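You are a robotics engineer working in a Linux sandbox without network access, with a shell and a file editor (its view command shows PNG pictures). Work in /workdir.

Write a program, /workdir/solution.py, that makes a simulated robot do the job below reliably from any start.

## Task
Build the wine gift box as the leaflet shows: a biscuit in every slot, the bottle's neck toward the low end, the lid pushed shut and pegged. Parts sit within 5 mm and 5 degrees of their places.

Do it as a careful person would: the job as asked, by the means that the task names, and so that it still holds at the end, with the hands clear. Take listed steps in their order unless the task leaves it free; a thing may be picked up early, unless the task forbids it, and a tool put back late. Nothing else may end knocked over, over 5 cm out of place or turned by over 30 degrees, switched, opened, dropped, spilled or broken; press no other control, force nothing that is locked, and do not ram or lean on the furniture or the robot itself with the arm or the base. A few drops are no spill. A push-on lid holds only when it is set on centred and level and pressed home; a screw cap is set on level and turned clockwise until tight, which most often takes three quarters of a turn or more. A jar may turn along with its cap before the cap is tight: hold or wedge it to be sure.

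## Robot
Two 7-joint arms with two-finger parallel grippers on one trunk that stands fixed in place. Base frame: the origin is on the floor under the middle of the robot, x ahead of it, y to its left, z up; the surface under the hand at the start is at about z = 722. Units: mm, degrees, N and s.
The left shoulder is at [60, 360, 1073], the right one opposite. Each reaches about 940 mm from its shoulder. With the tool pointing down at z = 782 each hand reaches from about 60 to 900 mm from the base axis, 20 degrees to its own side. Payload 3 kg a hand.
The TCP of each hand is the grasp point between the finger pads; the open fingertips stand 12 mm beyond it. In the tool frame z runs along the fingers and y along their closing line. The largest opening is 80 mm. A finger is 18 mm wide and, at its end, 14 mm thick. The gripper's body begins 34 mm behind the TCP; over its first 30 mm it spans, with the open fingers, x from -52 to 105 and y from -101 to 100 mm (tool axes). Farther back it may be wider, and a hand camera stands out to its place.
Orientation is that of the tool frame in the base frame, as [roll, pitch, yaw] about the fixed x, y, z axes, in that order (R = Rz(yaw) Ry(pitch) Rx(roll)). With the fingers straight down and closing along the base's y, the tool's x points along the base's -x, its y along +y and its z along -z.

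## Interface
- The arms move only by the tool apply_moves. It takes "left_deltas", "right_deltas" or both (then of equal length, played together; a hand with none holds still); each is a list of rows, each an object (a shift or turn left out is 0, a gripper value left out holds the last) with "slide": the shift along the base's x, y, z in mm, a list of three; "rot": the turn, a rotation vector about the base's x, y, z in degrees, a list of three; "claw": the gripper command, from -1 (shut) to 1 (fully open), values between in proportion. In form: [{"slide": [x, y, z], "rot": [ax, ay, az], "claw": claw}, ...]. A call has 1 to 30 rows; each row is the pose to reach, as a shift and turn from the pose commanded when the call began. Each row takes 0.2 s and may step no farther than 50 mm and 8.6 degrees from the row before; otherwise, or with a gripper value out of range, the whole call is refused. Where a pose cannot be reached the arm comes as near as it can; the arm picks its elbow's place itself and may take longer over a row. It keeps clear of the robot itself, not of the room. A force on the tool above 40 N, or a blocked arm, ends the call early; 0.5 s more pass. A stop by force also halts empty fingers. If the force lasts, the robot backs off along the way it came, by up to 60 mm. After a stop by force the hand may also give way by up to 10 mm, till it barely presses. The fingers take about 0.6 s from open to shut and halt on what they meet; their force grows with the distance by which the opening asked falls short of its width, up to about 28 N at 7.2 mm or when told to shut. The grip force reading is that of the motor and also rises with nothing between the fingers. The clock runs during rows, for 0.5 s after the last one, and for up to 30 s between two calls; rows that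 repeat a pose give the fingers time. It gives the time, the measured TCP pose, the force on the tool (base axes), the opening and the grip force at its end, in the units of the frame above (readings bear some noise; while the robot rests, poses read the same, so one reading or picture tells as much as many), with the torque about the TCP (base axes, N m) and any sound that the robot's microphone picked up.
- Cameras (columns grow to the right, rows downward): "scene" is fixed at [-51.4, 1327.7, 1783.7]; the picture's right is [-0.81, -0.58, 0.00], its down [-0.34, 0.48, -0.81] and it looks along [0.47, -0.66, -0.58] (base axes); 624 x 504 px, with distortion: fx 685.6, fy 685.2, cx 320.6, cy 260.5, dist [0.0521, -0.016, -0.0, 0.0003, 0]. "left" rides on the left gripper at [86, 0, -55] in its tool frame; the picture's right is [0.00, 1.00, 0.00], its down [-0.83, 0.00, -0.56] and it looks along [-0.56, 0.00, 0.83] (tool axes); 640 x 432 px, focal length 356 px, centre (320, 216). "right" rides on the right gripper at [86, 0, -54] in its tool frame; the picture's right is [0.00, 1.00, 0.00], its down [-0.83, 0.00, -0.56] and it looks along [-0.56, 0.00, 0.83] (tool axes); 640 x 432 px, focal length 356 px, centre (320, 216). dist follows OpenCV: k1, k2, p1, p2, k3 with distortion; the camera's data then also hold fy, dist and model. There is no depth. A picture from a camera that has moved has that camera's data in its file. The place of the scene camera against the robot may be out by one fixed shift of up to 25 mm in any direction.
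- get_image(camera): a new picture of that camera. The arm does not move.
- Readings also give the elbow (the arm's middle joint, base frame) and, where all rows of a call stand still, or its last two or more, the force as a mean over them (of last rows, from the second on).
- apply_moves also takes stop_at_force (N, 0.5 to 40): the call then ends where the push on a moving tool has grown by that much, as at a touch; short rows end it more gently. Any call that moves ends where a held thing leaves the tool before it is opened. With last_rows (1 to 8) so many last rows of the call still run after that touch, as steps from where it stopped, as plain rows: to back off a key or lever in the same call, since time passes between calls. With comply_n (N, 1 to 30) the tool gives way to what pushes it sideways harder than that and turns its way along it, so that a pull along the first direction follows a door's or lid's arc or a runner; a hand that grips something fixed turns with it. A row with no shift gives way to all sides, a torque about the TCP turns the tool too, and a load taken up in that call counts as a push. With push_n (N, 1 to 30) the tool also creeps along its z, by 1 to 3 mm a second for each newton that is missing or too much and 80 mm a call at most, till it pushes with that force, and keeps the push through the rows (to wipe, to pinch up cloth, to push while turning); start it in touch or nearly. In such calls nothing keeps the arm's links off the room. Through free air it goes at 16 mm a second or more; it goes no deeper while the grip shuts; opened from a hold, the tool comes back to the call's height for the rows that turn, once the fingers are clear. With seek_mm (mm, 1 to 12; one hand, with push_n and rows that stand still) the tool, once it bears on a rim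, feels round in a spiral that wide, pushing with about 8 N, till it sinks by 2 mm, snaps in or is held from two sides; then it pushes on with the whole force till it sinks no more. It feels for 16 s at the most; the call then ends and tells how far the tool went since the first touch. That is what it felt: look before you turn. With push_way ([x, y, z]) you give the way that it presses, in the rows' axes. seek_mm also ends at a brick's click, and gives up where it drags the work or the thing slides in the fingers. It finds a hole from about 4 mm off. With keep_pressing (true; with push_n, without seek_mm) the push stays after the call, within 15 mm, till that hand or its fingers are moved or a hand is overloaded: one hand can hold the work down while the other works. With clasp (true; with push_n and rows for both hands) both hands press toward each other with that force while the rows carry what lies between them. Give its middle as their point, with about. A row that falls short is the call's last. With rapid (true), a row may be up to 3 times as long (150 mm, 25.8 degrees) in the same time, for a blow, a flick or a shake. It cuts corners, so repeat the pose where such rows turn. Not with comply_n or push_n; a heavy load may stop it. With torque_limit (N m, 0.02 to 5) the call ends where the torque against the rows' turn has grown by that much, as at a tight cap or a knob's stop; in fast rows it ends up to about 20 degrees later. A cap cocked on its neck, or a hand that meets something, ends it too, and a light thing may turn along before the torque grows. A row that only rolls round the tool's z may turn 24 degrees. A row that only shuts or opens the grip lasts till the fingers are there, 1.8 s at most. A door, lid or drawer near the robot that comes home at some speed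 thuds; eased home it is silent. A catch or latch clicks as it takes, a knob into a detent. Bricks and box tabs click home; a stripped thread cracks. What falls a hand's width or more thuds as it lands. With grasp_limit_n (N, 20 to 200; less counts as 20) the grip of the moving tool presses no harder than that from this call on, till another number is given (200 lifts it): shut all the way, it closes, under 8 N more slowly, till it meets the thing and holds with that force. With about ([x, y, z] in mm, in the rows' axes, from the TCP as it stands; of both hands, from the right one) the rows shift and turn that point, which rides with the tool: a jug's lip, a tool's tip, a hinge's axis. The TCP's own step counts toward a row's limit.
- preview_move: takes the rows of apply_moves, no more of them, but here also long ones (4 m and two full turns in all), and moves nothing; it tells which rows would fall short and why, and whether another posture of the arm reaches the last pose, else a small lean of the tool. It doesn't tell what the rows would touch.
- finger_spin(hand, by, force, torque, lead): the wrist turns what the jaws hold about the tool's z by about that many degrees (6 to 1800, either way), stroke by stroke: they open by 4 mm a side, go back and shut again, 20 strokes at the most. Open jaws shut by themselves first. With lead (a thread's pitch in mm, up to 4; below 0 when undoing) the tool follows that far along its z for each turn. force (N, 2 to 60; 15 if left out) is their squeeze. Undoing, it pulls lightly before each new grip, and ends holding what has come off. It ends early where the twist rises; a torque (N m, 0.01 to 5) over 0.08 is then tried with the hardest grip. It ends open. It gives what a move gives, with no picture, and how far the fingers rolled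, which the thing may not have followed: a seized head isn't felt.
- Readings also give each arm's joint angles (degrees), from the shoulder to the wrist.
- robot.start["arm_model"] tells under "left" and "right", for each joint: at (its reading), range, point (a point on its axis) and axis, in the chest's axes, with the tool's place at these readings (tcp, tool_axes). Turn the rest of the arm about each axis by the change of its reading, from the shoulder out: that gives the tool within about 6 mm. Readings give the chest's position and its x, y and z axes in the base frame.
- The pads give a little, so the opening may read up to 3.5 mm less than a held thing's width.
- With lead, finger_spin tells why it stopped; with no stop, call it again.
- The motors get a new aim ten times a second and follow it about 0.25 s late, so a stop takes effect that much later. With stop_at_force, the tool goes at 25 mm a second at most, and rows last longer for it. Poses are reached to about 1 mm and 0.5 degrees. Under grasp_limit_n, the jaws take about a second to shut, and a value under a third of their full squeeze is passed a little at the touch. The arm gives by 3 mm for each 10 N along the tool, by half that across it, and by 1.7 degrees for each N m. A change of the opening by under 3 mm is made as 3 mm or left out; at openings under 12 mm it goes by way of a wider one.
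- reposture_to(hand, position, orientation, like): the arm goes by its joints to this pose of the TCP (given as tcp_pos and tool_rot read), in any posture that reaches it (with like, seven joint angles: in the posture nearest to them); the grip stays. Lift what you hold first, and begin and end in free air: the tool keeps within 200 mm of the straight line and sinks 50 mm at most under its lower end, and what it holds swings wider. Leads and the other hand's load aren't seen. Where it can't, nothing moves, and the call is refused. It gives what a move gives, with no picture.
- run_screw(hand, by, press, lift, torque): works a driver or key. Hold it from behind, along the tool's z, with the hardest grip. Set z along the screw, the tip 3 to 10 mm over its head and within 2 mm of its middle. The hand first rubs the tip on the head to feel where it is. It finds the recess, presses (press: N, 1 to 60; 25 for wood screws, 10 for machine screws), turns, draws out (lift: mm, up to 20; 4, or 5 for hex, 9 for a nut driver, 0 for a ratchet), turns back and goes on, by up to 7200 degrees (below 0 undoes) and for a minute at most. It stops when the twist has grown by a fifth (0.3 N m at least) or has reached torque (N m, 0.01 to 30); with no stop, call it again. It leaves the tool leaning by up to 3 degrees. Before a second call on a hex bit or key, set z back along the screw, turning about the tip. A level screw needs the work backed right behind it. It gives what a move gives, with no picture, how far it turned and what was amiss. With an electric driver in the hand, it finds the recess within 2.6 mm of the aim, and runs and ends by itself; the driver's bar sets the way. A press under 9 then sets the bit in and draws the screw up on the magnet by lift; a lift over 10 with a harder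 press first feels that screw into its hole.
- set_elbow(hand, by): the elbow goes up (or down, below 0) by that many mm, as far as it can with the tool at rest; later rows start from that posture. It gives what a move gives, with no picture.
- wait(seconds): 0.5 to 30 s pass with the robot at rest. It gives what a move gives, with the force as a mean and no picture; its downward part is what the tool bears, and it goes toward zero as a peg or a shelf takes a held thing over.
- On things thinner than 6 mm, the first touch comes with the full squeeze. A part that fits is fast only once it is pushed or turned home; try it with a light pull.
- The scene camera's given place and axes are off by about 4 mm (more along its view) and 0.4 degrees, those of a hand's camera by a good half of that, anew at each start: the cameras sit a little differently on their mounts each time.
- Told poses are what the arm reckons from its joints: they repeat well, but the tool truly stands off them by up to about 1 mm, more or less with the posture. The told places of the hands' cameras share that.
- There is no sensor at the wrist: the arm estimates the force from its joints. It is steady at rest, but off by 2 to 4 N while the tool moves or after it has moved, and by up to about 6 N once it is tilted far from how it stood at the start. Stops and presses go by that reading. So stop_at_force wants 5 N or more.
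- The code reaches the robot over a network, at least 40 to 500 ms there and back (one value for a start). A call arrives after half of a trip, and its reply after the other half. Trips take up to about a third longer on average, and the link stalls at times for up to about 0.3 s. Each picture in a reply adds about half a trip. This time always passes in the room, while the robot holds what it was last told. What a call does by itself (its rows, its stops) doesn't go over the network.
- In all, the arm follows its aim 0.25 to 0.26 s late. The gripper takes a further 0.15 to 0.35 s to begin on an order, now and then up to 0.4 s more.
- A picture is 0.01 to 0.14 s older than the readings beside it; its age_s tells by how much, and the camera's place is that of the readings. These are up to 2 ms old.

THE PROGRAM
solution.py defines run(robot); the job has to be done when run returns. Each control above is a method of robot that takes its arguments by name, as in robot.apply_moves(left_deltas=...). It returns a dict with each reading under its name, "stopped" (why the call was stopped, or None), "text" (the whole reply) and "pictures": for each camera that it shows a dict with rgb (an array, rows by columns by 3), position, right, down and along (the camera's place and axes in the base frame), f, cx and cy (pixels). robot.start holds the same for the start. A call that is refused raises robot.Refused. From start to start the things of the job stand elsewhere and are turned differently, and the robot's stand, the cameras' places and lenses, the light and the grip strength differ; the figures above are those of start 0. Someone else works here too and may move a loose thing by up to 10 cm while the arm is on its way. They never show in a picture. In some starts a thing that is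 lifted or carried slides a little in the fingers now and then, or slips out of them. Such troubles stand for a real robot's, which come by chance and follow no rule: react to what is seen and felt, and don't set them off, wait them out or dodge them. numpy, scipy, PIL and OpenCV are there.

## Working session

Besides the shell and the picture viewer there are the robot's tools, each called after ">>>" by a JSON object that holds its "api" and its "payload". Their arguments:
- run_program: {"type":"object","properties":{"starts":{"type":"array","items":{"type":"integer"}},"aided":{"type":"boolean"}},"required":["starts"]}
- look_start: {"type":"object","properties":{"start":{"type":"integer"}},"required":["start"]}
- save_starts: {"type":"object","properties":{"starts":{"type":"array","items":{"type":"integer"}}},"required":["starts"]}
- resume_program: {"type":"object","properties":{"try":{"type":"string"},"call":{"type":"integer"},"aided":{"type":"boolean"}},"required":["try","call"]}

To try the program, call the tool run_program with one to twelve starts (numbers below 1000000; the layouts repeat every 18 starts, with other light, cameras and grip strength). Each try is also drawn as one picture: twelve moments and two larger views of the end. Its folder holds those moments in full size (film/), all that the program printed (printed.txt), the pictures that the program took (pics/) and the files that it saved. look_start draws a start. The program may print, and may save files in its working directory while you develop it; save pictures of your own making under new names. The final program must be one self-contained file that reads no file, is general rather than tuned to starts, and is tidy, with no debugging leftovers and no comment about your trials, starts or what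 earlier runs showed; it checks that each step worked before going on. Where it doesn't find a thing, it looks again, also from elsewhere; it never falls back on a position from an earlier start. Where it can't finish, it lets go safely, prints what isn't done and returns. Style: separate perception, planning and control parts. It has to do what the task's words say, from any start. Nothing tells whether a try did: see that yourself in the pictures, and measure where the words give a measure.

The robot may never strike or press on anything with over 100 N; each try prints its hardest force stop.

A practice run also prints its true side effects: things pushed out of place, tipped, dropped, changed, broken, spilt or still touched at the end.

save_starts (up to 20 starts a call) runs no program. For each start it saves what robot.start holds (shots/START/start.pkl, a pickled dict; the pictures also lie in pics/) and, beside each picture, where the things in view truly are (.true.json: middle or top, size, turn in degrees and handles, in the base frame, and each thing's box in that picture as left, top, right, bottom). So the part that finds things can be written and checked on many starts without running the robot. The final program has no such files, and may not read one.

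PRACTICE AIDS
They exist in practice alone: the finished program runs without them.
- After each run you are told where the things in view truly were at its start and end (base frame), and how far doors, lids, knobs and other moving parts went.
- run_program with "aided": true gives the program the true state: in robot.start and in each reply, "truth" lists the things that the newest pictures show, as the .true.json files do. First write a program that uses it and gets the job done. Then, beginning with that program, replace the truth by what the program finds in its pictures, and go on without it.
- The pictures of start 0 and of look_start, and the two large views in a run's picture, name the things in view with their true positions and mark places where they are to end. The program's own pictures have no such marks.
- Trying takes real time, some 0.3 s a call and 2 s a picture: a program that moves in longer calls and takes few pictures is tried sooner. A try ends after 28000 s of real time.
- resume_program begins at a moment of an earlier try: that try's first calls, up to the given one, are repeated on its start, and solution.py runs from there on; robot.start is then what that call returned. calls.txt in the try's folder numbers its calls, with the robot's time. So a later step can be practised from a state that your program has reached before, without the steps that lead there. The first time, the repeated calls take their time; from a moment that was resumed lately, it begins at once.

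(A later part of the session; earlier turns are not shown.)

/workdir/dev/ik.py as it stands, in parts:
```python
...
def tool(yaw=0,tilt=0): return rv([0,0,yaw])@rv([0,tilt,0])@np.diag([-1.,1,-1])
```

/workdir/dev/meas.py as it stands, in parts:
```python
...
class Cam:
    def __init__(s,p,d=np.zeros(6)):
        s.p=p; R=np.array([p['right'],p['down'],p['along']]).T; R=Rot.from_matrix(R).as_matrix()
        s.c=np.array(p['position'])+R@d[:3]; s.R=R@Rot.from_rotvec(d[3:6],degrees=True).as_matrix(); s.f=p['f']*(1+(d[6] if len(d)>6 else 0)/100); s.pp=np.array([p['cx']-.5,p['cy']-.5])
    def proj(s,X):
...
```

View /tmp/m.png

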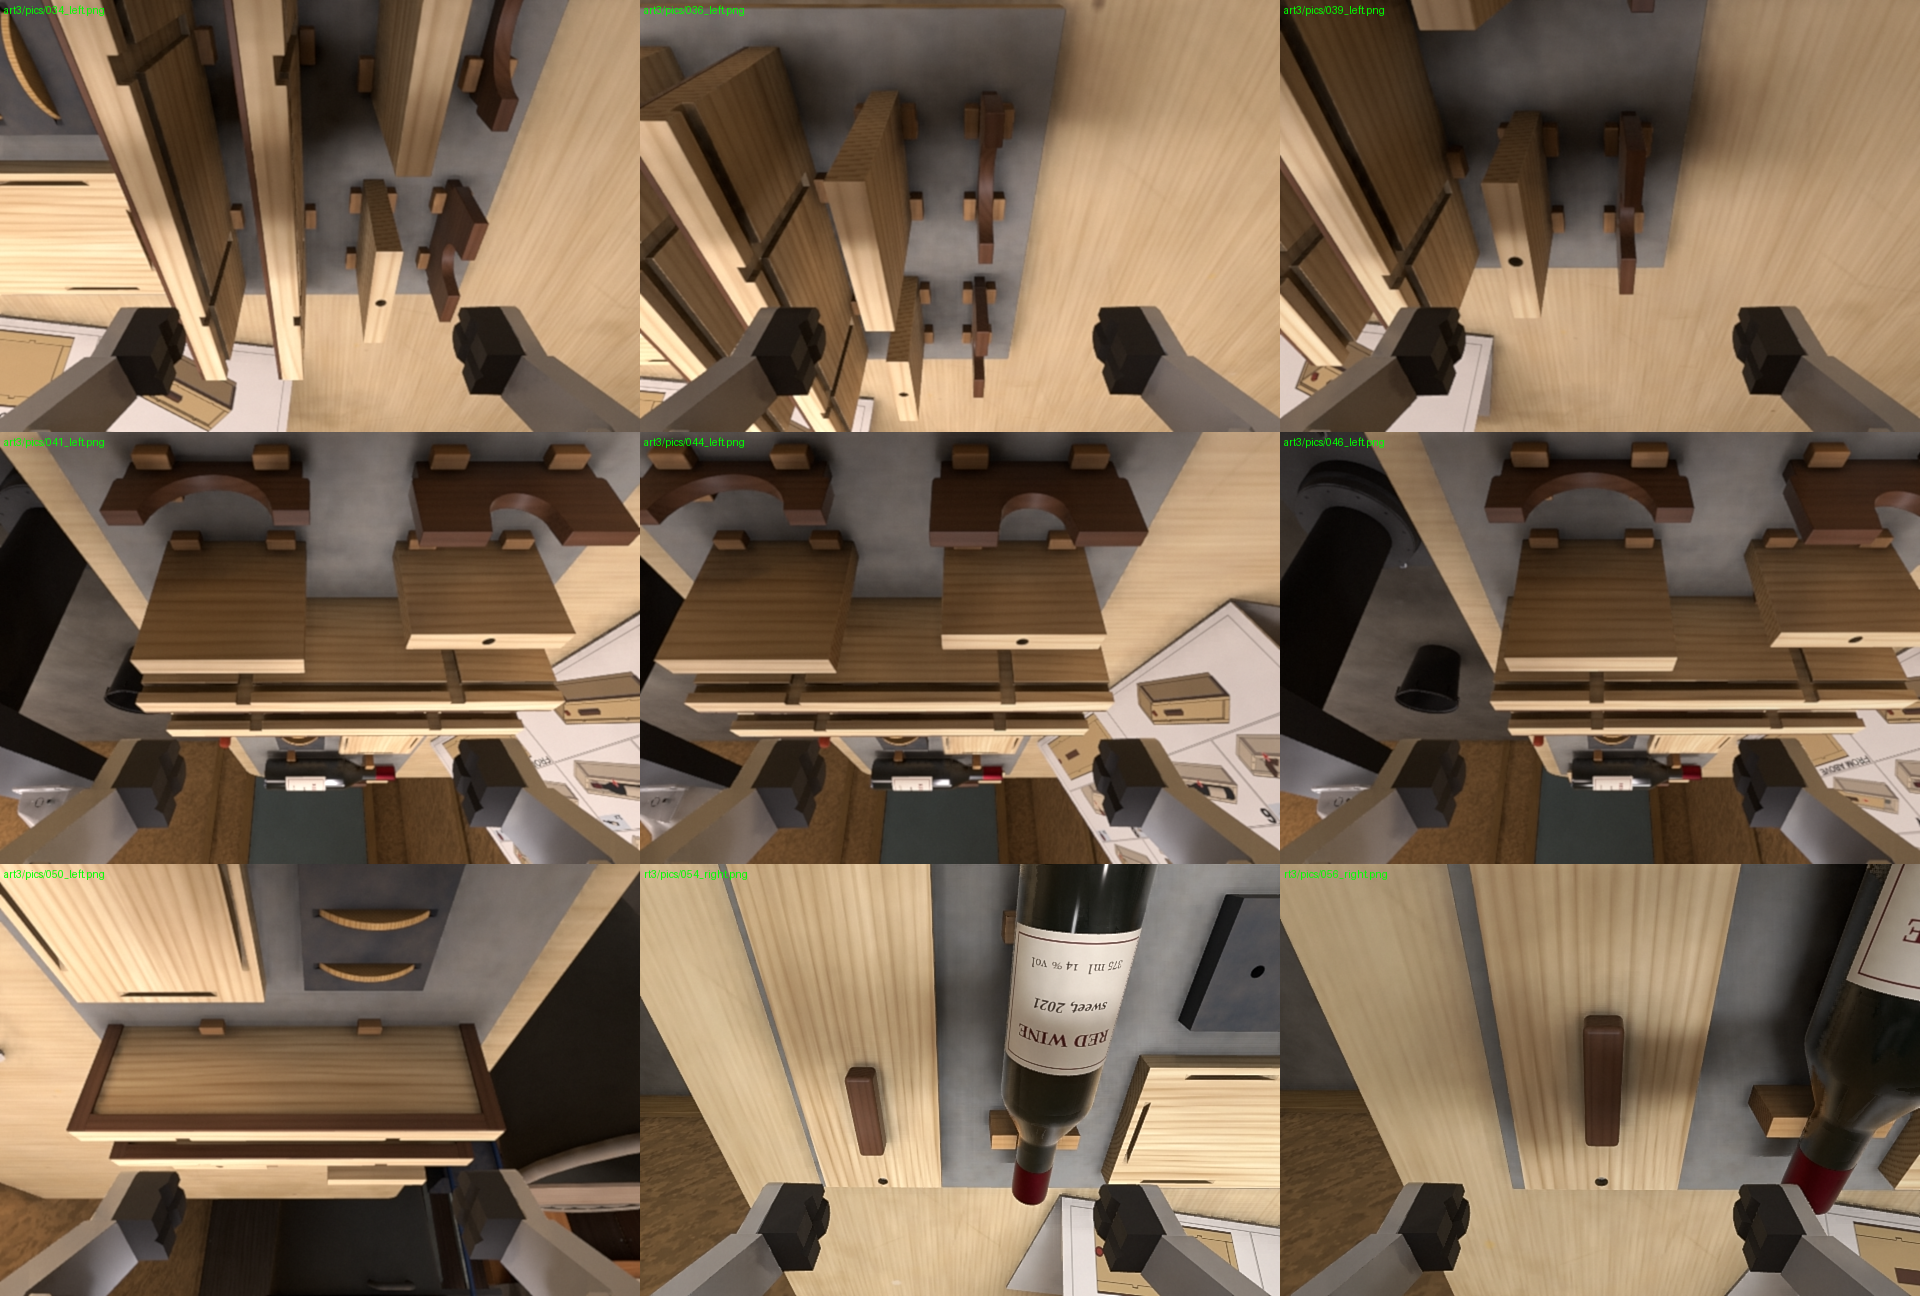

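```bash
mkdir -p /workdir/src; cd /workdir/src; cat > a_geometry.py <<'EOF'
"""Builds the wine gift box: bottom, biscuits, sides, ends, yokes, bottle, lid and peg."""
from dataclasses import dataclass

import cv2
import numpy as np
from scipy.ndimage import gaussian_filter1d, maximum_filter1d, uniform_filter1d
from scipy.optimize import least_squares
from scipy.spatial.transform import Rotation

# ======================================================================================
# Geometry: poses are 4 x 4 matrices, in mm and degrees
# ======================================================================================

X, Y, Z = np.eye(3)
inv = np.linalg.inv
norm = np.linalg.norm


def pose(x=0.0, y=0.0, z=0.0, roll=0.0, pitch=0.0, yaw=0.0):
    frame = np.eye(4)
    frame[:3, :3] = Rotation.from_euler("xyz", [roll, pitch, yaw], degrees=True).as_matrix()
    frame[:3, 3] = x, y, z
    return frame


def nudge(step):
    """The pose for a shift and a rotation vector."""
    frame = np.eye(4)
    frame[:3, :3] = Rotation.from_rotvec(np.array(step[3:], float), degrees=True).as_matrix()
    frame[:3, 3] = step[:3]
    return frame


def offset(origin, frame):
    """Shift and rotation vector that lead from one pose to another, in the first one's axes."""
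    step = inv(origin) @ frame
    return np.r_[step[:3, 3], Rotation.from_matrix(step[:3, :3]).as_rotvec(degrees=True)]


def difference(start, goal):
    """Shift and rotation vector that lead from one pose to another, in the base's axes."""
    turn = Rotation.from_matrix(goal[:3, :3] @ start[:3, :3].T)
    return np.r_[goal[:3, 3] - start[:3, 3], turn.as_rotvec(degrees=True)]


def moved(frame, step):
    """A pose after a shift, and a turn if one is given, in the base's axes."""
    frame = frame.copy()
    frame[:3, 3] += step[:3]
    if len(step) > 3:
        frame[:3, :3] = nudge(step)[:3, :3] @ frame[:3, :3]
    return frame


def at_height(frame, z):
    return moved(frame, Z * (z - frame[2, 3]))


def place(frame, points):
    return np.asarray(points, float) @ frame[:3, :3].T + frame[:3, 3]


def unit(vectors):
    return vectors / (norm(vectors, axis=-1, keepdims=True) + 1e-12)


def heading(frame):
    return float(np.degrees(np.arctan2(frame[1, 0], frame[0, 0])))


def levelled(frame):
    return pose(*frame[:3, 3], yaw=heading(frame))


def wrapped(angle):
    return (angle + 180.0) % 360.0 - 180.0


EOF
cat > b_shapes.py <<'EOF'
# ======================================================================================
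# Perception: what the kit's parts look like
# ======================================================================================

BRIGHT, DARK, EITHER = 1, -1, 0


class Shape:
    """A part's visible edges, cut into short pieces, and the blocks that it fills.

    An edge row holds start, end, the normal of its face, the way into that face,
    and whether the face looks brighter or darker than what lies beside it.
    """

    def __init__(self, piece=9.0):
        self.piece = piece
        self.edges = np.zeros((0, 13))
        self.blocks = []
        self.rods = []

    def block(self, x, y, z):
        self.blocks.append(np.array([sorted(x), sorted(y), sorted(z)], float).T)

    def rod(self, start, end, radius, tone=EITHER):
        self.rods.append((np.array(start, float), np.array(end, float), radius, tone))

    def pieces(self, start, end, normal, inward, tone):
        count = max(1, round(norm(np.subtract(end, start)) / self.piece))
        cuts = np.linspace(start, end, count + 1)
        return np.c_[cuts[:-1], cuts[1:], np.tile(np.r_[normal, inward, tone], (count, 1))]

    def line(self, start, end, normal, inward, tone):
        self.edges = np.r_[self.edges, self.pieces(start, end, normal, inward, tone)]

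    def outline(self, corners, normal, tone):
        """A face's rim; the corners run anticlockwise as seen from outside."""
        corners = np.array(corners, float)
        for start, end in zip(corners, np.roll(corners, -1, axis=0)):
            self.line(start, end, normal, unit(np.cross(normal, end - start)), tone)

    def top(self, x, y, z, tone):
        (x0, x1), (y0, y1) = sorted(x), sorted(y)
        self.outline([(x0, y0, z), (x1, y0, z), (x1, y1, z), (x0, y1, z)], Z, tone)

    def disc(self, x, y, z, radius, tone):
        angles = np.radians(np.arange(0, 360, 30))
        self.outline([(x + radius * np.cos(a), y + radius * np.sin(a), z) for a in angles], Z, tone)

    def end_faces(self, x, y, z):
        """The upright edges of a plank's two narrow faces."""
        for way in (-1, 1):
            for edge, inward in ((y[0], Y), (y[1], -Y)):
                self.line((way * x, edge, z[0]), (way * x, edge, z[1]), way * X, inward, EITHER)

    def edges_from(self, eye):
        """All edges, with the outlines that the round parts have from this point."""
        edges = [self.edges]
        for start, end, radius, tone in self.rods:
            axis = unit(end - start)
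            toward = eye - start - axis * ((eye - start) @ axis)
            cosine = min(radius / norm(toward), 1.0)
            for way in (-1, 1):
                out = cosine * unit(toward) + way * np.sqrt(1 - cosine ** 2) * np.cross(axis, unit(toward))
                edges.append(self.pieces(start + radius * out, end + radius * out, unit(toward), -out, tone))
        return np.concatenate(edges)


def span(half, middle=0.0):
    return middle - half, middle + half


# The box's frame lies in the middle of the bottom's top face, with x toward the low end.
BOTTOM_THICKNESS = 18.0
SIDE_Y, SIDE_SLOT_X, END_X, YOKE_X = 53.5, 85.0, 135.5, 72.0
LID_Z, LID_HOLE_X = 74.5, 127.5


def board_shape():
    shape = Shape(piece=16.0)
    shape.top(span(160), span(400), 0, DARK)
    shape.top(span(38, -50), span(130, 5), 16, DARK)
    shape.block(span(38, -50), span(130, 5), (0, 16))
    return shape


def bottom_shape():
    shape = Shape()
    shape.top(span(143), span(61), 0, BRIGHT)
    shape.block(span(143), span(61), (-BOTTOM_THICKNESS, 0))
    for way in (-1, 1):
        shape.top(span(2.25, way * END_X), span(31.5), 0, DARK)
        for y in (-SIDE_Y, SIDE_Y):
            shape.top(span(31.5, way * SIDE_SLOT_X), span(2.25, y), 0, DARK)
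    return shape


def biscuit_shape():
    shape = Shape()
    xs = np.linspace(-24, 24, 9)
    rim = np.c_[xs, np.zeros(9), np.sqrt(39.84 ** 2 - xs ** 2) - 28.34]
    for start, end in zip(rim, rim[1:]):
        normal = unit(np.cross(end - start, Y))
        for way in (-1, 1):
            shape.line(start + 2 * way * Y, end + 2 * way * Y, normal, -way * Y, EITHER)
    shape.block(span(24), span(2), span(3.4))
    shape.block(span(14), span(2), span(8.9))
    return shape


def side_shape():
    shape = Shape()
    grooves = [(x + dx, y, 90) for x in (YOKE_X, -YOKE_X) for dx, y in ((5, 7.5), (5, 3.5), (-5, 3.5), (-5, 7.5))]
    shape.outline([(-143, -7.5, 90), (143, -7.5, 90), (143, 7.5, 90), *grooves, (-143, 7.5, 90)], Z, BRIGHT)
    shape.block(span(143), (-7.5, 3.5), (0, 90))
    shape.block(span(143), (-10.5, -7.5), (78, 90))
    for x in ((-143, -77), (-67, 67), (77, 143)):
        shape.block(x, (3.5, 7.5), (0, 90))
    return shape


def end_shape(height, holed):
    shape = Shape()
    shape.top(span(45.5), span(7.5), height, BRIGHT)
    shape.block(span(45.5), span(7.5), (0, height))
    if holed:
        shape.disc(0, 0, height, 3.75, DARK)
    return shape


def yoke_shape(height, notch, floor):
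    shape = Shape(piece=6.0)
    for way in (-1, 1):
        shape.top((way * notch, way * 49.3), span(4.5), height, EITHER)
        shape.block((way * notch, way * 49.3), span(4.5), (14, height))
    shape.end_faces(49.3, span(4.5), (16, height))
    shape.block(span(45), span(4.5), (0, floor))
    return shape


def bottle_shape():
    shape = Shape(piece=12.0)
    shape.rod((-115, 0, 0), (22, 0, 0), 28.5)
    shape.rod((64, 0, 0), (118, 0, 0), 14.5)
    for x, radius, inward, tone in ((-83, 28.5, X, BRIGHT), (-9, 28.5, -X, BRIGHT), (83, 14.5, X, EITHER)):
        ring = np.array([(0, np.sin(a), np.cos(a)) for a in np.radians(np.arange(-60, 61, 15))])
        for start, end in zip(ring, ring[1:]):
            shape.line(x * X + radius * start, x * X + radius * end, unit(start + end), inward, tone)
    shape.block((-120, 35), span(20), span(20))
    return shape


def lid_shape():
    shape = Shape(piece=12.0)
    shape.top(span(135), span(49.5), 6, BRIGHT)
    shape.disc(LID_HOLE_X, 0, 6, 4, DARK)
    shape.block(span(135), span(49.5), (0, 6))
    shape.block(span(35, 45), span(9), (6, 22))
    return shape


def fingers_shape(gap):
    """Both fingers in the tool's frame, with a margin."""
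    shape = Shape()
    for way in (-1, 1):
        shape.block(span(11), (way * (gap / 2 - 1), way * (gap / 2 + 17)), (-12, 14))
        shape.block(span(13), (way * (gap / 2 + 1), way * (gap / 2 + 29)), (-40, -4))
    return shape


BOARD, BOTTOM, BISCUIT, SIDE = board_shape(), bottom_shape(), biscuit_shape(), side_shape()
TALL_END, LOW_END = end_shape(90, False), end_shape(74, True)
BODY_YOKE, NECK_YOKE = yoke_shape(40, 31, 12), yoke_shape(55, 17.5, 27)
BOTTLE, LID = bottle_shape(), lid_shape()


EOF
cat > c_vision.py <<'EOF'
# ======================================================================================
# Perception: fitting shapes to pictures
# ======================================================================================

PROFILE_STEP = 0.5


def camera_pose(picture):
    frame = np.eye(4)
    axes = np.array([picture["right"], picture["down"], picture["along"]], float).T
    frame[:3, :3] = Rotation.from_matrix(axes).as_matrix()
    frame[:3, 3] = picture["position"]
    return frame


class View:
    """A hand camera's picture, with the tool's pose and the camera's mount on the tool."""

    def __init__(self, picture, tool, mount, gap):
        self.rgb = np.asarray(picture["rgb"], np.float32)
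        self.focal = np.array([picture["f"], picture.get("fy", picture["f"])])
        self.centre = np.array([picture["cx"], picture["cy"]]) - 0.5
        self.lens = np.asarray(picture.get("dist", np.zeros(5)), float)
        self.tool, self.mount, self.gap = tool, mount, gap

    @property
    def camera(self):
        return self.tool @ self.mount

    def project(self, points):
        local = place(inv(self.camera), points)
        flat = local[..., :2] / np.maximum(local[..., 2:], 1.0)
        square = np.minimum((flat ** 2).sum(-1, keepdims=True), 2.0)
        return flat * (1 + self.lens[0] * square + self.lens[1] * square ** 2) * self.focal + self.centre

    def ray(self, pixel):
        flat = (np.asarray(pixel, float) - self.centre) / self.focal
        square = flat @ flat
        flat = flat / (1 + self.lens[0] * square + self.lens[1] * square ** 2)
        return unit(self.camera[:3, :3] @ np.r_[flat, 1.0])

    def shows(self, points, border=3):
        pixels = self.project(points)
        ahead = place(inv(self.camera), points)[..., 2] > 15
        return ahead & ((pixels > border) & (pixels < np.array(self.rgb.shape[1::-1]) - border)).all(-1)

    def colours(self, pixels):
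        grid = pixels.reshape(-1, pixels.shape[-2], 2).astype(np.float32)
        values = cv2.remap(self.rgb, grid, None, cv2.INTER_LINEAR, borderMode=cv2.BORDER_REPLICATE)
        return values.reshape(*pixels.shape[:-1], 3)

    def hidden(self, points, bodies):
        """Which points lie behind the fingers or one of these (shape, pose) bodies."""
        covered = np.zeros(len(points), bool)
        for shape, frame in [*bodies, (fingers_shape(self.gap), self.tool)]:
            eye = place(inv(frame), self.camera[:3, 3])
            sight = place(inv(frame), points) - eye + 1e-9
            for low, high in shape.blocks:
                near, far = (low + 0.3 - eye) / sight, (high - 0.3 - eye) / sight
                enters, leaves = np.minimum(near, far).max(1), np.maximum(near, far).min(1)
                covered |= (enters < leaves) & (enters < 1) & (leaves > 0)
        return covered


class Probe:
    """How sharply a picture changes across each visible edge piece of a posed shape."""

    def __init__(self, view, shape, frame, others, spread):
        eye = place(inv(frame), view.camera[:3, 3])
        edges = shape.edges_from(eye)
        ends = place(frame, edges[:, :6].reshape(-1, 3))
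        seen = view.shows(ends) & ~view.hidden(ends, [*others, (shape, frame)])
        facing = (unit(eye - edges[:, :3]) * edges[:, 6:9]).sum(1) > 0.2
        long_enough = norm(np.diff(view.project(ends).reshape(-1, 2, 2), axis=1)[:, 0], axis=1) > 2
        edges = edges[seen.reshape(-1, 2).all(1) & facing & long_enough]
        self.view, self.count = view, len(edges)
        if not self.count:
            return
        self.points = (edges[:, :3] + edges[:, 3:6]) / 2
        self.pixels = view.project(place(frame, self.points))
        dots = view.project(place(frame, np.linspace(edges[:, :3], edges[:, 3:6], 11, axis=1)[:, 1:-1]))
        normals = unit(dots[:, -1] - dots[:, 0]) @ np.array([[0, 1], [-1, 0]])
        inward = view.project(place(frame, self.points + 0.2 * edges[:, 9:12])) - self.pixels
        self.normals = normals * np.sign((normals * inward).sum(1))[:, None]
        self.rates = np.stack([self.shift(frame @ nudge(0.01 * step)) / 0.01 for step in np.eye(6)], 1)
        self.reach = int(min(np.max(np.abs(self.rates) @ spread) + 5, 70))
        self.steps = np.arange(-self.reach, self.reach + 0.1, PROFILE_STEP)
        across = self.steps[None, None, :, None] * self.normals[:, None, None]
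        colours = view.colours(dots[:, :, None] + across).mean(1)
        slope = gaussian_filter1d(colours, 1.4, axis=1, order=1, mode="nearest") / PROFILE_STEP
        tone, grey = edges[:, 12:], slope.mean(2)
        change = np.hypot(grey, 1.5 * norm(slope - grey[..., None], axis=2))
        self.slope = np.where(tone == EITHER, change, np.maximum(tone * grey, 0))
        contrast = self.slope / (uniform_filter1d(colours.mean(2), 13, axis=1) + 25)
        self.strength = contrast ** 2 / (contrast ** 2 + 0.035 ** 2)

    def shift(self, frame):
        """How far each piece moves across itself in the picture when the shape takes this pose."""
        return ((self.view.project(place(frame, self.points)) - self.pixels) * self.normals).sum(1)

    def peaks(self):
        inner = self.slope[:, 1:-1]
        tops = (inner >= self.slope[:, :-2]) & (inner > self.slope[:, 2:])
        return np.pad(tops, ((0, 0), (1, 1))) * self.strength

    def scores(self, steps, cell):
        """The edge strength that the shape gathers after each of these small steps."""
        peaks = self.peaks()
        widths = np.round(norm(self.rates * cell, axis=1) / 2 / PROFILE_STEP).astype(int)
        total = np.zeros(len(steps), np.float32)
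        for row, rate, width in zip(peaks, self.rates, widths):
            row = gaussian_filter1d(maximum_filter1d(row, 2 * width + 3), 1.0)
            total += np.interp(steps @ rate, self.steps, row, left=0, right=0)
        return total

    def nearest(self, window):
        """For each piece the place of the best edge within the window, and that edge's strength."""
        merit = self.peaks() * np.exp(-0.5 * (self.steps / (0.7 * window)) ** 2) * (np.abs(self.steps) <= window)
        rows, best = np.arange(self.count), np.clip(merit.argmax(1), 1, len(self.steps) - 2)
        before, top, after = (self.slope[rows, best + k] for k in (-1, 0, 1))
        fraction = np.clip(0.5 * (before - after) / np.minimum(before - 2 * top + after, -1e-6), -1, 1)
        return self.steps[best] + fraction * PROFILE_STEP, self.strength[rows, best] * (merit.max(1) > 0)


@dataclass
class Fit:
    frame: np.ndarray
    visible: int = 0
    matched: float = 0.0
    doubt: np.ndarray = None
    marks: tuple = ()

    @property
    def support(self):
        """The share of the visible edge pieces that the picture bears out."""
        return self.matched / max(self.visible, 1)

    def good(self, support=0.5, pieces=8):
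        return self.support >= support and self.matched >= pieces


def probes_of(views, shape, frame, others, spread):
    probes = [Probe(view, shape, frame, others, spread) for view in views]
    return [probe for probe in probes if probe.count]


def best_step(probes, spread, cells=40000):
    """Searches the poses within the spread, first coarsely and then finely, for the best edge score."""
    rates = np.percentile(np.abs(np.concatenate([probe.rates for probe in probes])), 90, axis=0)
    best, extent = np.zeros(6), np.array(spread, float)
    for _ in range(2):
        grain = 0.7
        while np.prod(2 * np.round(extent * rates / grain) + 1) > cells:
            grain *= 1.15
        halves = np.round(extent * rates / grain).astype(int)
        cell = np.where(halves > 0, extent / np.maximum(halves, 1), 0)
        axes = [middle + size * np.arange(-half, half + 1) for middle, size, half in zip(best, cell, halves)]
        steps = np.stack(np.meshgrid(*axes, indexing="ij"), -1).reshape(-1, 6)
        score = sum(probe.scores(steps, cell) for probe in probes)
        score = score - 0.02 * score.max() * ((steps / (spread + 1e-6)) ** 2).sum(1)
        best = steps[score.argmax()]
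        if grain < 1:
            break
        extent = np.minimum(extent, 2 * grain / (rates + 1e-6))
    return best


def fit_shape(views, shape, guess, spread, others=(), pivot=np.eye(4)):
    """Finds a shape's pose near a guess; spread bounds the shift and turn about the pivot, in its axes."""
    spread = np.array(spread, float)
    shape = PivotedShape(shape, pivot)
    guess = guess @ pivot
    probes = probes_of(views, shape, guess, others, spread)
    if not probes:
        return Fit(guess @ inv(pivot), doubt=spread)
    frame = guess @ nudge(best_step(probes, spread))
    prior = np.diag(1 / (0.5 * spread + 1e-4) ** 2)
    for window in (3.0, 2.0, 1.5, 1.5):
        probes = probes_of(views, shape, frame, others, np.zeros(6))
        if not probes:
            return Fit(guess @ inv(pivot), doubt=spread)
        found = [probe.nearest(window) for probe in probes]
        misses, strengths = (np.concatenate(part) for part in zip(*found))
        rates = np.concatenate([probe.rates for probe in probes])
        step = np.zeros(6)
        for _ in range(6):
            left = misses - rates @ step
            weights = strengths / (1 + (left / (0.3 * window)) ** 2) ** 2 / 0.6 ** 2
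            information = rates.T @ (weights[:, None] * rates) + prior
            step = np.linalg.solve(information, rates.T @ (weights * misses) - prior @ offset(guess, frame))
        frame = frame @ nudge(step)
    marks = [(probe.view, place(pivot, probe.points), probe.pixels + miss[:, None] * probe.normals,
              probe.normals, strength) for probe, (miss, strength) in zip(probes, found)]
    matched = (np.minimum(2 * strengths, 1) * (np.abs(left) < 1.0)).sum()
    return Fit(frame @ inv(pivot), len(misses), matched, np.sqrt(np.diag(inv(information))), marks)


class PivotedShape:
    """A shape described in the frame of a pivot on it."""

    def __init__(self, shape, pivot):
        self.shape, self.pivot = shape, pivot
        self.blocks = [np.sort(place(inv(pivot), block), axis=0) for block in shape.blocks]

    def edges_from(self, eye):
        edges = self.shape.edges_from(place(self.pivot, eye))
        back = inv(self.pivot)
        return np.c_[place(back, edges[:, :3]), place(back, edges[:, 3:6]),
                     edges[:, 6:9] @ back[:3, :3].T, edges[:, 9:12] @ back[:3, :3].T, edges[:, 12]]


def calibrate(mount, fits):
    """The camera mount, and the things' poses, that best explain edges seen from many sides.

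    fits holds one list of fits for each thing.
    """
    frames = [levelled(group[0].frame) for group in fits]

    def unpack(values):
        things = [frame @ nudge([*step[:3], 0, 0, step[3]]) for frame, step in zip(frames, values[6:].reshape(-1, 4))]
        return mount @ nudge(values[:6]), things

    def misses(values):
        trial, things = unpack(values)
        errors = [values[:3] / 10, values[3:6] / 2, values[6:] / 100]
        for frame, group in zip(things, fits):
            for view, points, pixels, normals, strengths in (mark for fit in group for mark in fit.marks):
                view.mount = trial
                errors.append(((view.project(place(frame, points)) - pixels) * normals).sum(1) * strengths)
        return np.concatenate(errors)

    values = least_squares(misses, np.zeros(6 + 4 * len(fits)), loss="soft_l1", f_scale=0.5).x
    misses(values)
    return unpack(values)


EOF
cat > ../dev/vis.py <<'EOF'
import sys,pickle,glob,time
for f in sorted(glob.glob('/workdir/src/[abc]_*.py')): exec(compile(open(f).read(),f,'exec'))
np.set_printoptions(suppress=True,precision=2,linewidth=200)
NOM=np.eye(4); _a=np.radians(55.8); NOM[:3,:3]=np.array([[0,1,0],[-np.sin(_a),0,-np.cos(_a)],[-np.cos(_a),0,np.sin(_a)]]).T; NOM[:3,3]=86,0,-54.5
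def toolof(r,h): return pose(*r[h+'_tcp_pos'],*r[h+'_tool_rot'])
def oldviews(path,hand='left'):
    out=[]
    for s in pickle.load(open(path,'rb')):
        if hand not in s['pictures']: continue
        p=s['pictures'][hand]
        if 'read' in s: T=toolof(s['read'],hand); out.append(View(p,T,inv(T)@camera_pose(p),s['read'][hand+'_finger_gap']))
        else: out.append(View(p,camera_pose(p)@inv(NOM),NOM,80))
    return out
def draw(view,items,sc=2,others=()):
    im=cv2.resize(view.rgb.astype(np.uint8),None,fx=sc,fy=sc,interpolation=cv2.INTER_CUBIC)
    for i,(sh,fr) in enumerate(items):
        p=Probe(view,sh,fr,[x for j,x in enumerate(items) if j!=i]+list(others),np.zeros(6))
        if not p.count: continue
        m,s=p.nearest(2.0)
        for uv,n,mm,ss in zip(p.pixels,p.normals,m,s):
            c=(0,255,0) if ss>.25 and abs(mm)<1 else (255,255,0) if ss>.25 else (255,0,0)
            t=np.array([-n[1],n[0]]); a=((uv+.5)*sc-.5-3*t)*16; b=((uv+.5)*sc-.5+3*t)*16
            cv2.line(im,tuple(int(x) for x in a),tuple(int(x) for x in b),c,1,cv2.LINE_AA,4)
    return im
def save(ims,path='/tmp/m.png',cols=2):
    while len(ims)%cols: ims=ims+[ims[0]*0]
    cv2.imwrite(path,np.vstack([np.hstack(ims[i:i+cols]) for i in range(0,len(ims),cols)])[...,::-1])
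def v6(T): return np.r_[T[:3,3],Rotation.from_matrix(T[:3,:3]).as_euler('xyz',degrees=True)]
KIT=dict(board=(BOARD,pose(725,190,734)),bottom=(BOTTOM,pose(800,190,752,yaw=-90)),s1=(SIDE,pose(725,385.5,734)),s2=(SIDE,pose(725,440.5,734)),tall=(TALL_END,pose(650,498,734)),low=(LOW_END,pose(800,498,734)),by=(BODY_YOKE,pose(650,555,734)),ny=(NECK_YOKE,pose(800,555,734)),bottle=(BOTTLE,pose(725,-25,769)),lid=(LID,pose(725,-145,748)),**{'b%d'%k:(BISCUIT,pose(675,135+34*k,749)) for k in range(6)})
def rest(n): return [v for k,v in KIT.items() if k!=n]
EOF
cd ..; cat > /tmp/t1.py <<'EOF'
exec(open('/workdir/dev/vis.py').read())
for st in (1,2):
    V=oldviews(f'runs/006_start{st}/shots.pkl')[:10]
    print([offset(V[0].mount,v.mount) for v in V[1:4]])
    mount=V[0].mount; B=KIT['bottom'][1]; D=KIT['board'][1]
    for it,sp in enumerate([(8,8,4,0.5,.5,2),(2,2,2,.3,.3,.5)]):
        t=time.time()
        for v in V: v.mount=mount
        F=[fit_shape([v],BOTTOM,B,sp,rest('bottom')) for v in V]
        G=[fit_shape([v],BOARD,D,sp,rest('board')) for v in V]
        print('t',time.time()-t,[ (f.visible,round(f.support,2)) for f in F],[ (f.visible,round(f.support,2)) for f in G])
        mount,(B,)=calibrate(mount,[[f for f in F if f.good()]])
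        print('mount',offset(NOM,mount),'B',v6(B),time.time()-t)
    for v in V:
        f=fit_shape([v],BOTTOM,B,(2,2,2,.05,.05,1),rest('bottom')); print(offset(B,f.frame),f.doubt,f.visible,round(f.support,2))
    KIT['bottom']=(BOTTOM,B)
    save([draw(V[i],list(KIT.values()),sc=1.5) for i in (0,1,4,8)],f'/tmp/m{st}.png')
EOF
python3 /tmp/t1.py
```

```text
[array([-0.09, -0.05,  0.36,  0.06, -0.03, -0.02]), array([-0.66,  0.06,  0.19,  0.01, -0.  , -0.  ]), array([-0.17, -0.95, -0.02,  0.13,  0.09, -0.11])]
t 1.7230348587036133 [(156, np.float64(0.94)), (170, np.float64(0.95)), (188, np.float64(0.98)), (163, np.float64(0.95)), (141, np.float64(0.99)), (161, np.float64(0.99)), (154, np.float64(0.99)), (128, np.float64(0.99)), (126, np.float64(0.98)), (146, np.float64(0.84))] [(97, np.float64(0.98)), (40, np.float64(0.95)), (28, np.float64(0.96)), (42, np.float64(1.0)), (58, np.float64(0.76)), (50, np.float64(0.92)), (61, np.float64(0.75)), (71, np.float64(0.77)), (48, np.float64(0.73)), (15, np.float64(0.62))]
mount [-1.55  0.51 -2.06 -0.13 -0.08 -0.06] B [799.7  189.32 751.51   0.     0.   -90.02] 1.7631819248199463
t 0.6600117683410645 [(155, np.float64(0.95)), (164, np.float64(0.96)), (188, np.float64(0.98)), (163, np.float64(0.96)), (141, np.float64(0.99)), (158, np.float64(0.99)), (154, np.float64(0.99)), (128, np.float64(0.99)), (126, np.float64(0.98)), (143, np.float64(0.83))] [(97, np.float64(0.98)), (40, np.float64(0.97)), (28, np.float64(0.99)), (42, np.float64(1.0)), (58, np.float64(0.76)), (49, np.float64(0.91)), (61, np.float64(0.75)), (71, np.float64(0.77)), (47, np.float64(0.7)), (15, np.float64(0.64))]
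mount [-1.55  0.51 -2.06 -0.13 -0.08 -0.05] B [799.7  189.32 751.51   0.     0.   -90.02] 0.6978986263275146
[ 0.89 -0.72  0.32  0.   -0.    0.02] [0.19 0.19 0.36 0.02 0.02 0.05] 155 0.95
[ 0.17 -0.22  0.01  0.   -0.   -0.04] [0.08 0.07 0.11 0.02 0.02 0.04] 165 0.96
[ 0.23  0.04 -0.45 -0.   -0.   -0.07] [0.08 0.06 0.08 0.02 0.02 0.03] 188 0.98
[-0.35  0.16  0.66  0.01 -0.01 -0.09] [0.06 0.07 0.12 0.02 0.02 0.04] 162 0.94
[-0.27 -0.07  0.15 -0.    0.   -0.01] [0.22 0.05 0.16 0.02 0.02 0.04] 141 0.99
[ 0.2  -0.13  0.28  0.    0.    0.02] [0.07 0.07 0.12 0.02 0.02 0.04] 158 0.99
[-0.18  0.32  0.47 -0.   -0.   -0.02] [0.16 0.05 0.14 0.02 0.02 0.03] 154 0.99
[-0.2  -0.06 -0.14 -0.   -0.    0.03] [0.11 0.06 0.12 0.02 0.02 0.03] 128 0.99
[ 0.53 -0.04  0.3  -0.   -0.    0.06] [0.17 0.05 0.11 0.02 0.02 0.04] 126 0.98
[-0.65 -0.1  -0.2  -0.   -0.    0.13] [0.09 0.07 0.07 0.02 0.02 0.04] 145 0.84
[array([ 0.91, -0.45, -0.34, -0.  ,  0.07,  0.05]), array([ 0.76, -0.51, -0.21, -0.  ,  0.  ,  0.08]), array([ 0.55, -0.08,  0.33, -0.04, -0.08,  0.08])]
t 1.7209992408752441 [(147, np.float64(1.0)), (167, np.float64(0.99)), (188, np.float64(0.99)), (161, np.float64(0.98)), (141, np.float64(0.99)), (163, np.float64(1.0)), (154, np.float64(1.0)), (127, np.float64(0.99)), (119, np.float64(1.0)), (142, np.float64(0.96))] [(98, np.float64(0.92)), (39, np.float64(0.93)), (28, np.float64(0.96)), (42, np.float64(1.0)), (57, np.float64(0.75)), (51, np.float64(0.92)), (60, np.float64(0.75)), (70, np.float64(0.77)), (46, np.float64(0.74)), (15, np.float64(0.56))]
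mount [-0.14  0.58  0.16 -0.24 -0.19  0.13] B [800.14 191.05 752.12   0.     0.   -90.16] 1.768824815750122
t 0.6804690361022949 [(151, np.float64(1.0)), (164, np.float64(0.99)), (188, np.float64(0.99)), (162, np.float64(0.98)), (141, np.float64(0.99)), (161, np.float64(1.0)), (154, np.float64(1.0)), (127, np.float64(0.99)), (126, np.float64(1.0)), (143, np.float64(0.94))] [(98, np.float64(0.94)), (39, np.float64(0.92)), (28, np.float64(1.0)), (42, np.float64(1.0)), (57, np.float64(0.74)), (50, np.float64(0.89)), (60, np.float64(0.72)), (71, np.float64(0.77)), (47, np.float64(0.74)), (15, np.float64(0.55))]
mount [-0.1   0.58  0.15 -0.24 -0.2   0.14] B [800.14 191.05 752.12   0.     0.   -90.17] 0.7136886119842529
[-0.47 -0.65  0.59  0.    0.    0.04] [0.17 0.17 0.31 0.02 0.02 0.05] 151 1.0
[ 0.08  0.04  0.06  0.01 -0.    0.05] [0.08 0.06 0.1  0.02 0.02 0.04] 164 0.99
[-0.12 -0.05 -0.14  0.01  0.   -0.07] [0.08 0.06 0.08 0.02 0.02 0.03] 188 0.98
[-0.28  0.08  0.44  0.    0.01  0.03] [0.06 0.06 0.1  0.02 0.02 0.03] 162 0.98
[-0.02 -0.19  0.04  0.    0.01  0.05] [0.2  0.05 0.15 0.02 0.02 0.03] 141 0.99
[ 0.8  -0.05  0.04  0.    0.   -0.15] [0.06 0.06 0.11 0.02 0.02 0.03] 161 1.0
[-0.03 -0.06  0.12 -0.    0.   -0.05] [0.16 0.04 0.13 0.02 0.02 0.03] 154 1.0
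[ 0.02  0.06 -0.38  0.    0.    0.04] [0.1  0.05 0.11 0.02 0.02 0.03] 127 0.99
[ 0.01  0.1  -0.33  0.    0.    0.05] [0.21 0.04 0.11 0.02 0.02 0.03] 126 1.0
[ 0.05 -0.2   0.11  0.    0.    0.03] [0.09 0.07 0.06 0.02 0.02 0.04] 143 0.95
```

```bash
cd /workdir; cat > /tmp/t2.py <<'EOF'
exec(open('/workdir/dev/vis.py').read())
for st in (1,2):
    V=oldviews(f'runs/006_start{st}/shots.pkl')
    S=pickle.load(open(f'runs/006_start{st}/shots.pkl','rb'))
    for v,s in zip(V,S): print('told mount',offset(NOM,v.mount),'base',v.camera[:3,3]-(v.tool@NOM)[:3,3], s['pictures']['left']['age_s'], [k for k in s if k not in('pictures','read','truth')] if v is V[0] else '')
    V=V[:10]
    for v in V: v.tool=v.camera@inv(NOM)
    mount=NOM; B=KIT['bottom'][1]
    for it,sp in enumerate([(8,8,4,0.5,.5,2),(2,2,2,.3,.3,.5)]):
        for v in V: v.mount=mount
        F=[fit_shape([v],BOTTOM,B,sp,rest('bottom')) for v in V]
        mount,(B,)=calibrate(mount,[[f for f in F if f.good()]])
    print('mount',offset(NOM,mount),'B',v6(B))
    for v in V:
        f=fit_shape([v],BOTTOM,B,(2,2,2,.05,.05,1),rest('bottom')); print(offset(B,f.frame))
EOF
python3 /tmp/t2.py
```

```text
told mount [-0.71  0.43 -0.41 -0.07  0.03  0.02] base [ 0.36 -0.71  0.47] 0.021 ['stopped', 'text', 'taken']
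told mount [-0.8   0.38 -0.04 -0.01 -0.   -0.  ] base [ 0.33 -0.8   0.19] 0.022 
told mount [-1.37  0.49 -0.22 -0.06  0.03  0.02] base [ 0.11 -1.37  0.53] 0.026 
told mount [-0.88 -0.52 -0.42  0.06  0.12 -0.08] base [ 0.15 -1.09  0.05] 0.028 
told mount [ 0.03 -0.81 -0.93 -0.03 -0.03  0.04] base [-0.12 -1.15  0.41] 0.031 
told mount [-0.87  1.14  0.4   0.01 -0.04  0.08] base [ 0.21 -1.44  0.3 ] 0.039 
told mount [-0.62  1.86  0.76  0.02 -0.11 -0.04] base [-0.63 -2.01  0.06] 0.041 
told mount [ 1.33  1.3   0.03 -0.01 -0.1  -0.03] base [-0.29 -1.7   0.7 ] 0.042 
told mount [ 0.14  1.55  0.57  0.05 -0.1   0.06] base [ 0.15 -1.6   0.4 ] 0.036 
told mount [-1.9   0.5  -0.38  0.04 -0.04  0.17] base [ 0.2  -1.89  0.6 ] 0.028 
told mount [ 0.31 -0.8  -1.17  0.    0.07  0.06] base [-0.31 -1.32  0.5 ] 0.029 
told mount [-0.01 -0.63 -0.67 -0.07 -0.    0.05] base [ 0.01 -0.9   0.2 ] 0.027 
told mount [-0.03 -0.77 -0.83 -0.04  0.05  0.04] base [ 0.03 -1.11  0.25] 0.047 
mount [-1.59  0.46 -2.35 -0.04 -0.04 -0.05] B [799.42 188.23 751.87   0.     0.   -90.03]
[ 0.13 -0.33  0.68  0.    0.   -0.01]
[-0.32 -0.05 -0.04  0.   -0.   -0.01]
[ 0.15  0.1  -0.21 -0.   -0.   -0.03]
[-0.23 -0.17  0.01  0.01 -0.01  0.1 ]
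[ 0.27  0.04  0.3  -0.   -0.   -0.03]
[ 0.13 -0.04  0.22  0.    0.   -0.07]
[-0.03 -0.35  0.14 -0.    0.    0.  ]
[-0.19  0.17  0.23 -0.    0.    0.06]
[ 0.04  0.15  0.27 -0.    0.   -0.02]
[ 0.08 -0.05 -0.01 -0.    0.   -0.04]
told mount [ 0.49  1.02  0.31 -0.07  0.02 -0.05] base [ 1.06  0.49 -0.14] 0.027 ['stopped', 'text', 'taken']
told mount [ 1.4   0.57 -0.03 -0.07  0.09  0.  ] base [0.51 1.4  0.26] 0.027 
told mount [ 1.25  0.51  0.1  -0.07  0.02  0.03] base [0.38 1.25 0.35] 0.031 
told mount [ 1.04  0.95  0.65 -0.11 -0.06  0.04] base [0.08 1.55 0.  ] 0.022 
told mount [-0.08  1.84  0.85 -0.09 -0.08  0.01] base [0.25 2.01 0.15] 0.038 
told mount [ 1.34 -0.41 -0.53  0.02  0.16 -0.16] base [0.51 1.39 0.2 ] 0.031 
told mount [ 0.01 -0.78 -0.31  0.07  0.09 -0.07] base [ 0.01  0.83 -0.04] 0.023 
told mount [-0.86 -0.3  -0.14  0.07 -0.07 -0.09] base [-0.15  0.91 -0.05] 0.046 
told mount [ 0.4  -0.58 -0.94  0.03 -0.01  0.07] base [0.4  1.01 0.45] 0.036 
told mount [ 1.56  0.61  0.17 -0.06 -0.01  0.12] base [0.59 1.56 0.2 ] 0.033 
told mount [-0.05  1.33  0.72 -0.07  0.02 -0.03] base [0.05 1.5  0.15] 0.032 
told mount [ 0.25  1.38  0.82 -0.1  -0.02 -0.02] base [-0.25  1.6   0.1 ] 0.022 
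told mount [-0.23  1.46  0.64 -0.11 -0.   -0.04] base [0.25 1.56 0.3 ] 0.015 
mount [-0.39  0.37  0.36 -0.15 -0.12  0.15] B [800.57 192.75 751.99   0.     0.   -90.16]
[ 0.27 -0.27  0.27  0.    0.    0.05]
[-0.29 -0.05  0.15  0.01  0.    0.05]
[ 0.02 -0.1   0.03  0.01  0.   -0.06]
[ 0.01 -0.11  0.34  0.    0.01 -0.02]
[-0.24 -0.09  0.07  0.    0.01  0.03]
[ 0.26  0.22 -0.13  0.    0.01  0.06]
[-0.21 -0.02 -0.28  0.    0.01  0.07]
[ 0.06 -0.15 -0.85  0.    0.    0.13]
[-0.09  0.04 -0.13  0.    0.01  0.  ]
[ 0.02 -0.14  0.11  0.    0.   -0.12]
```

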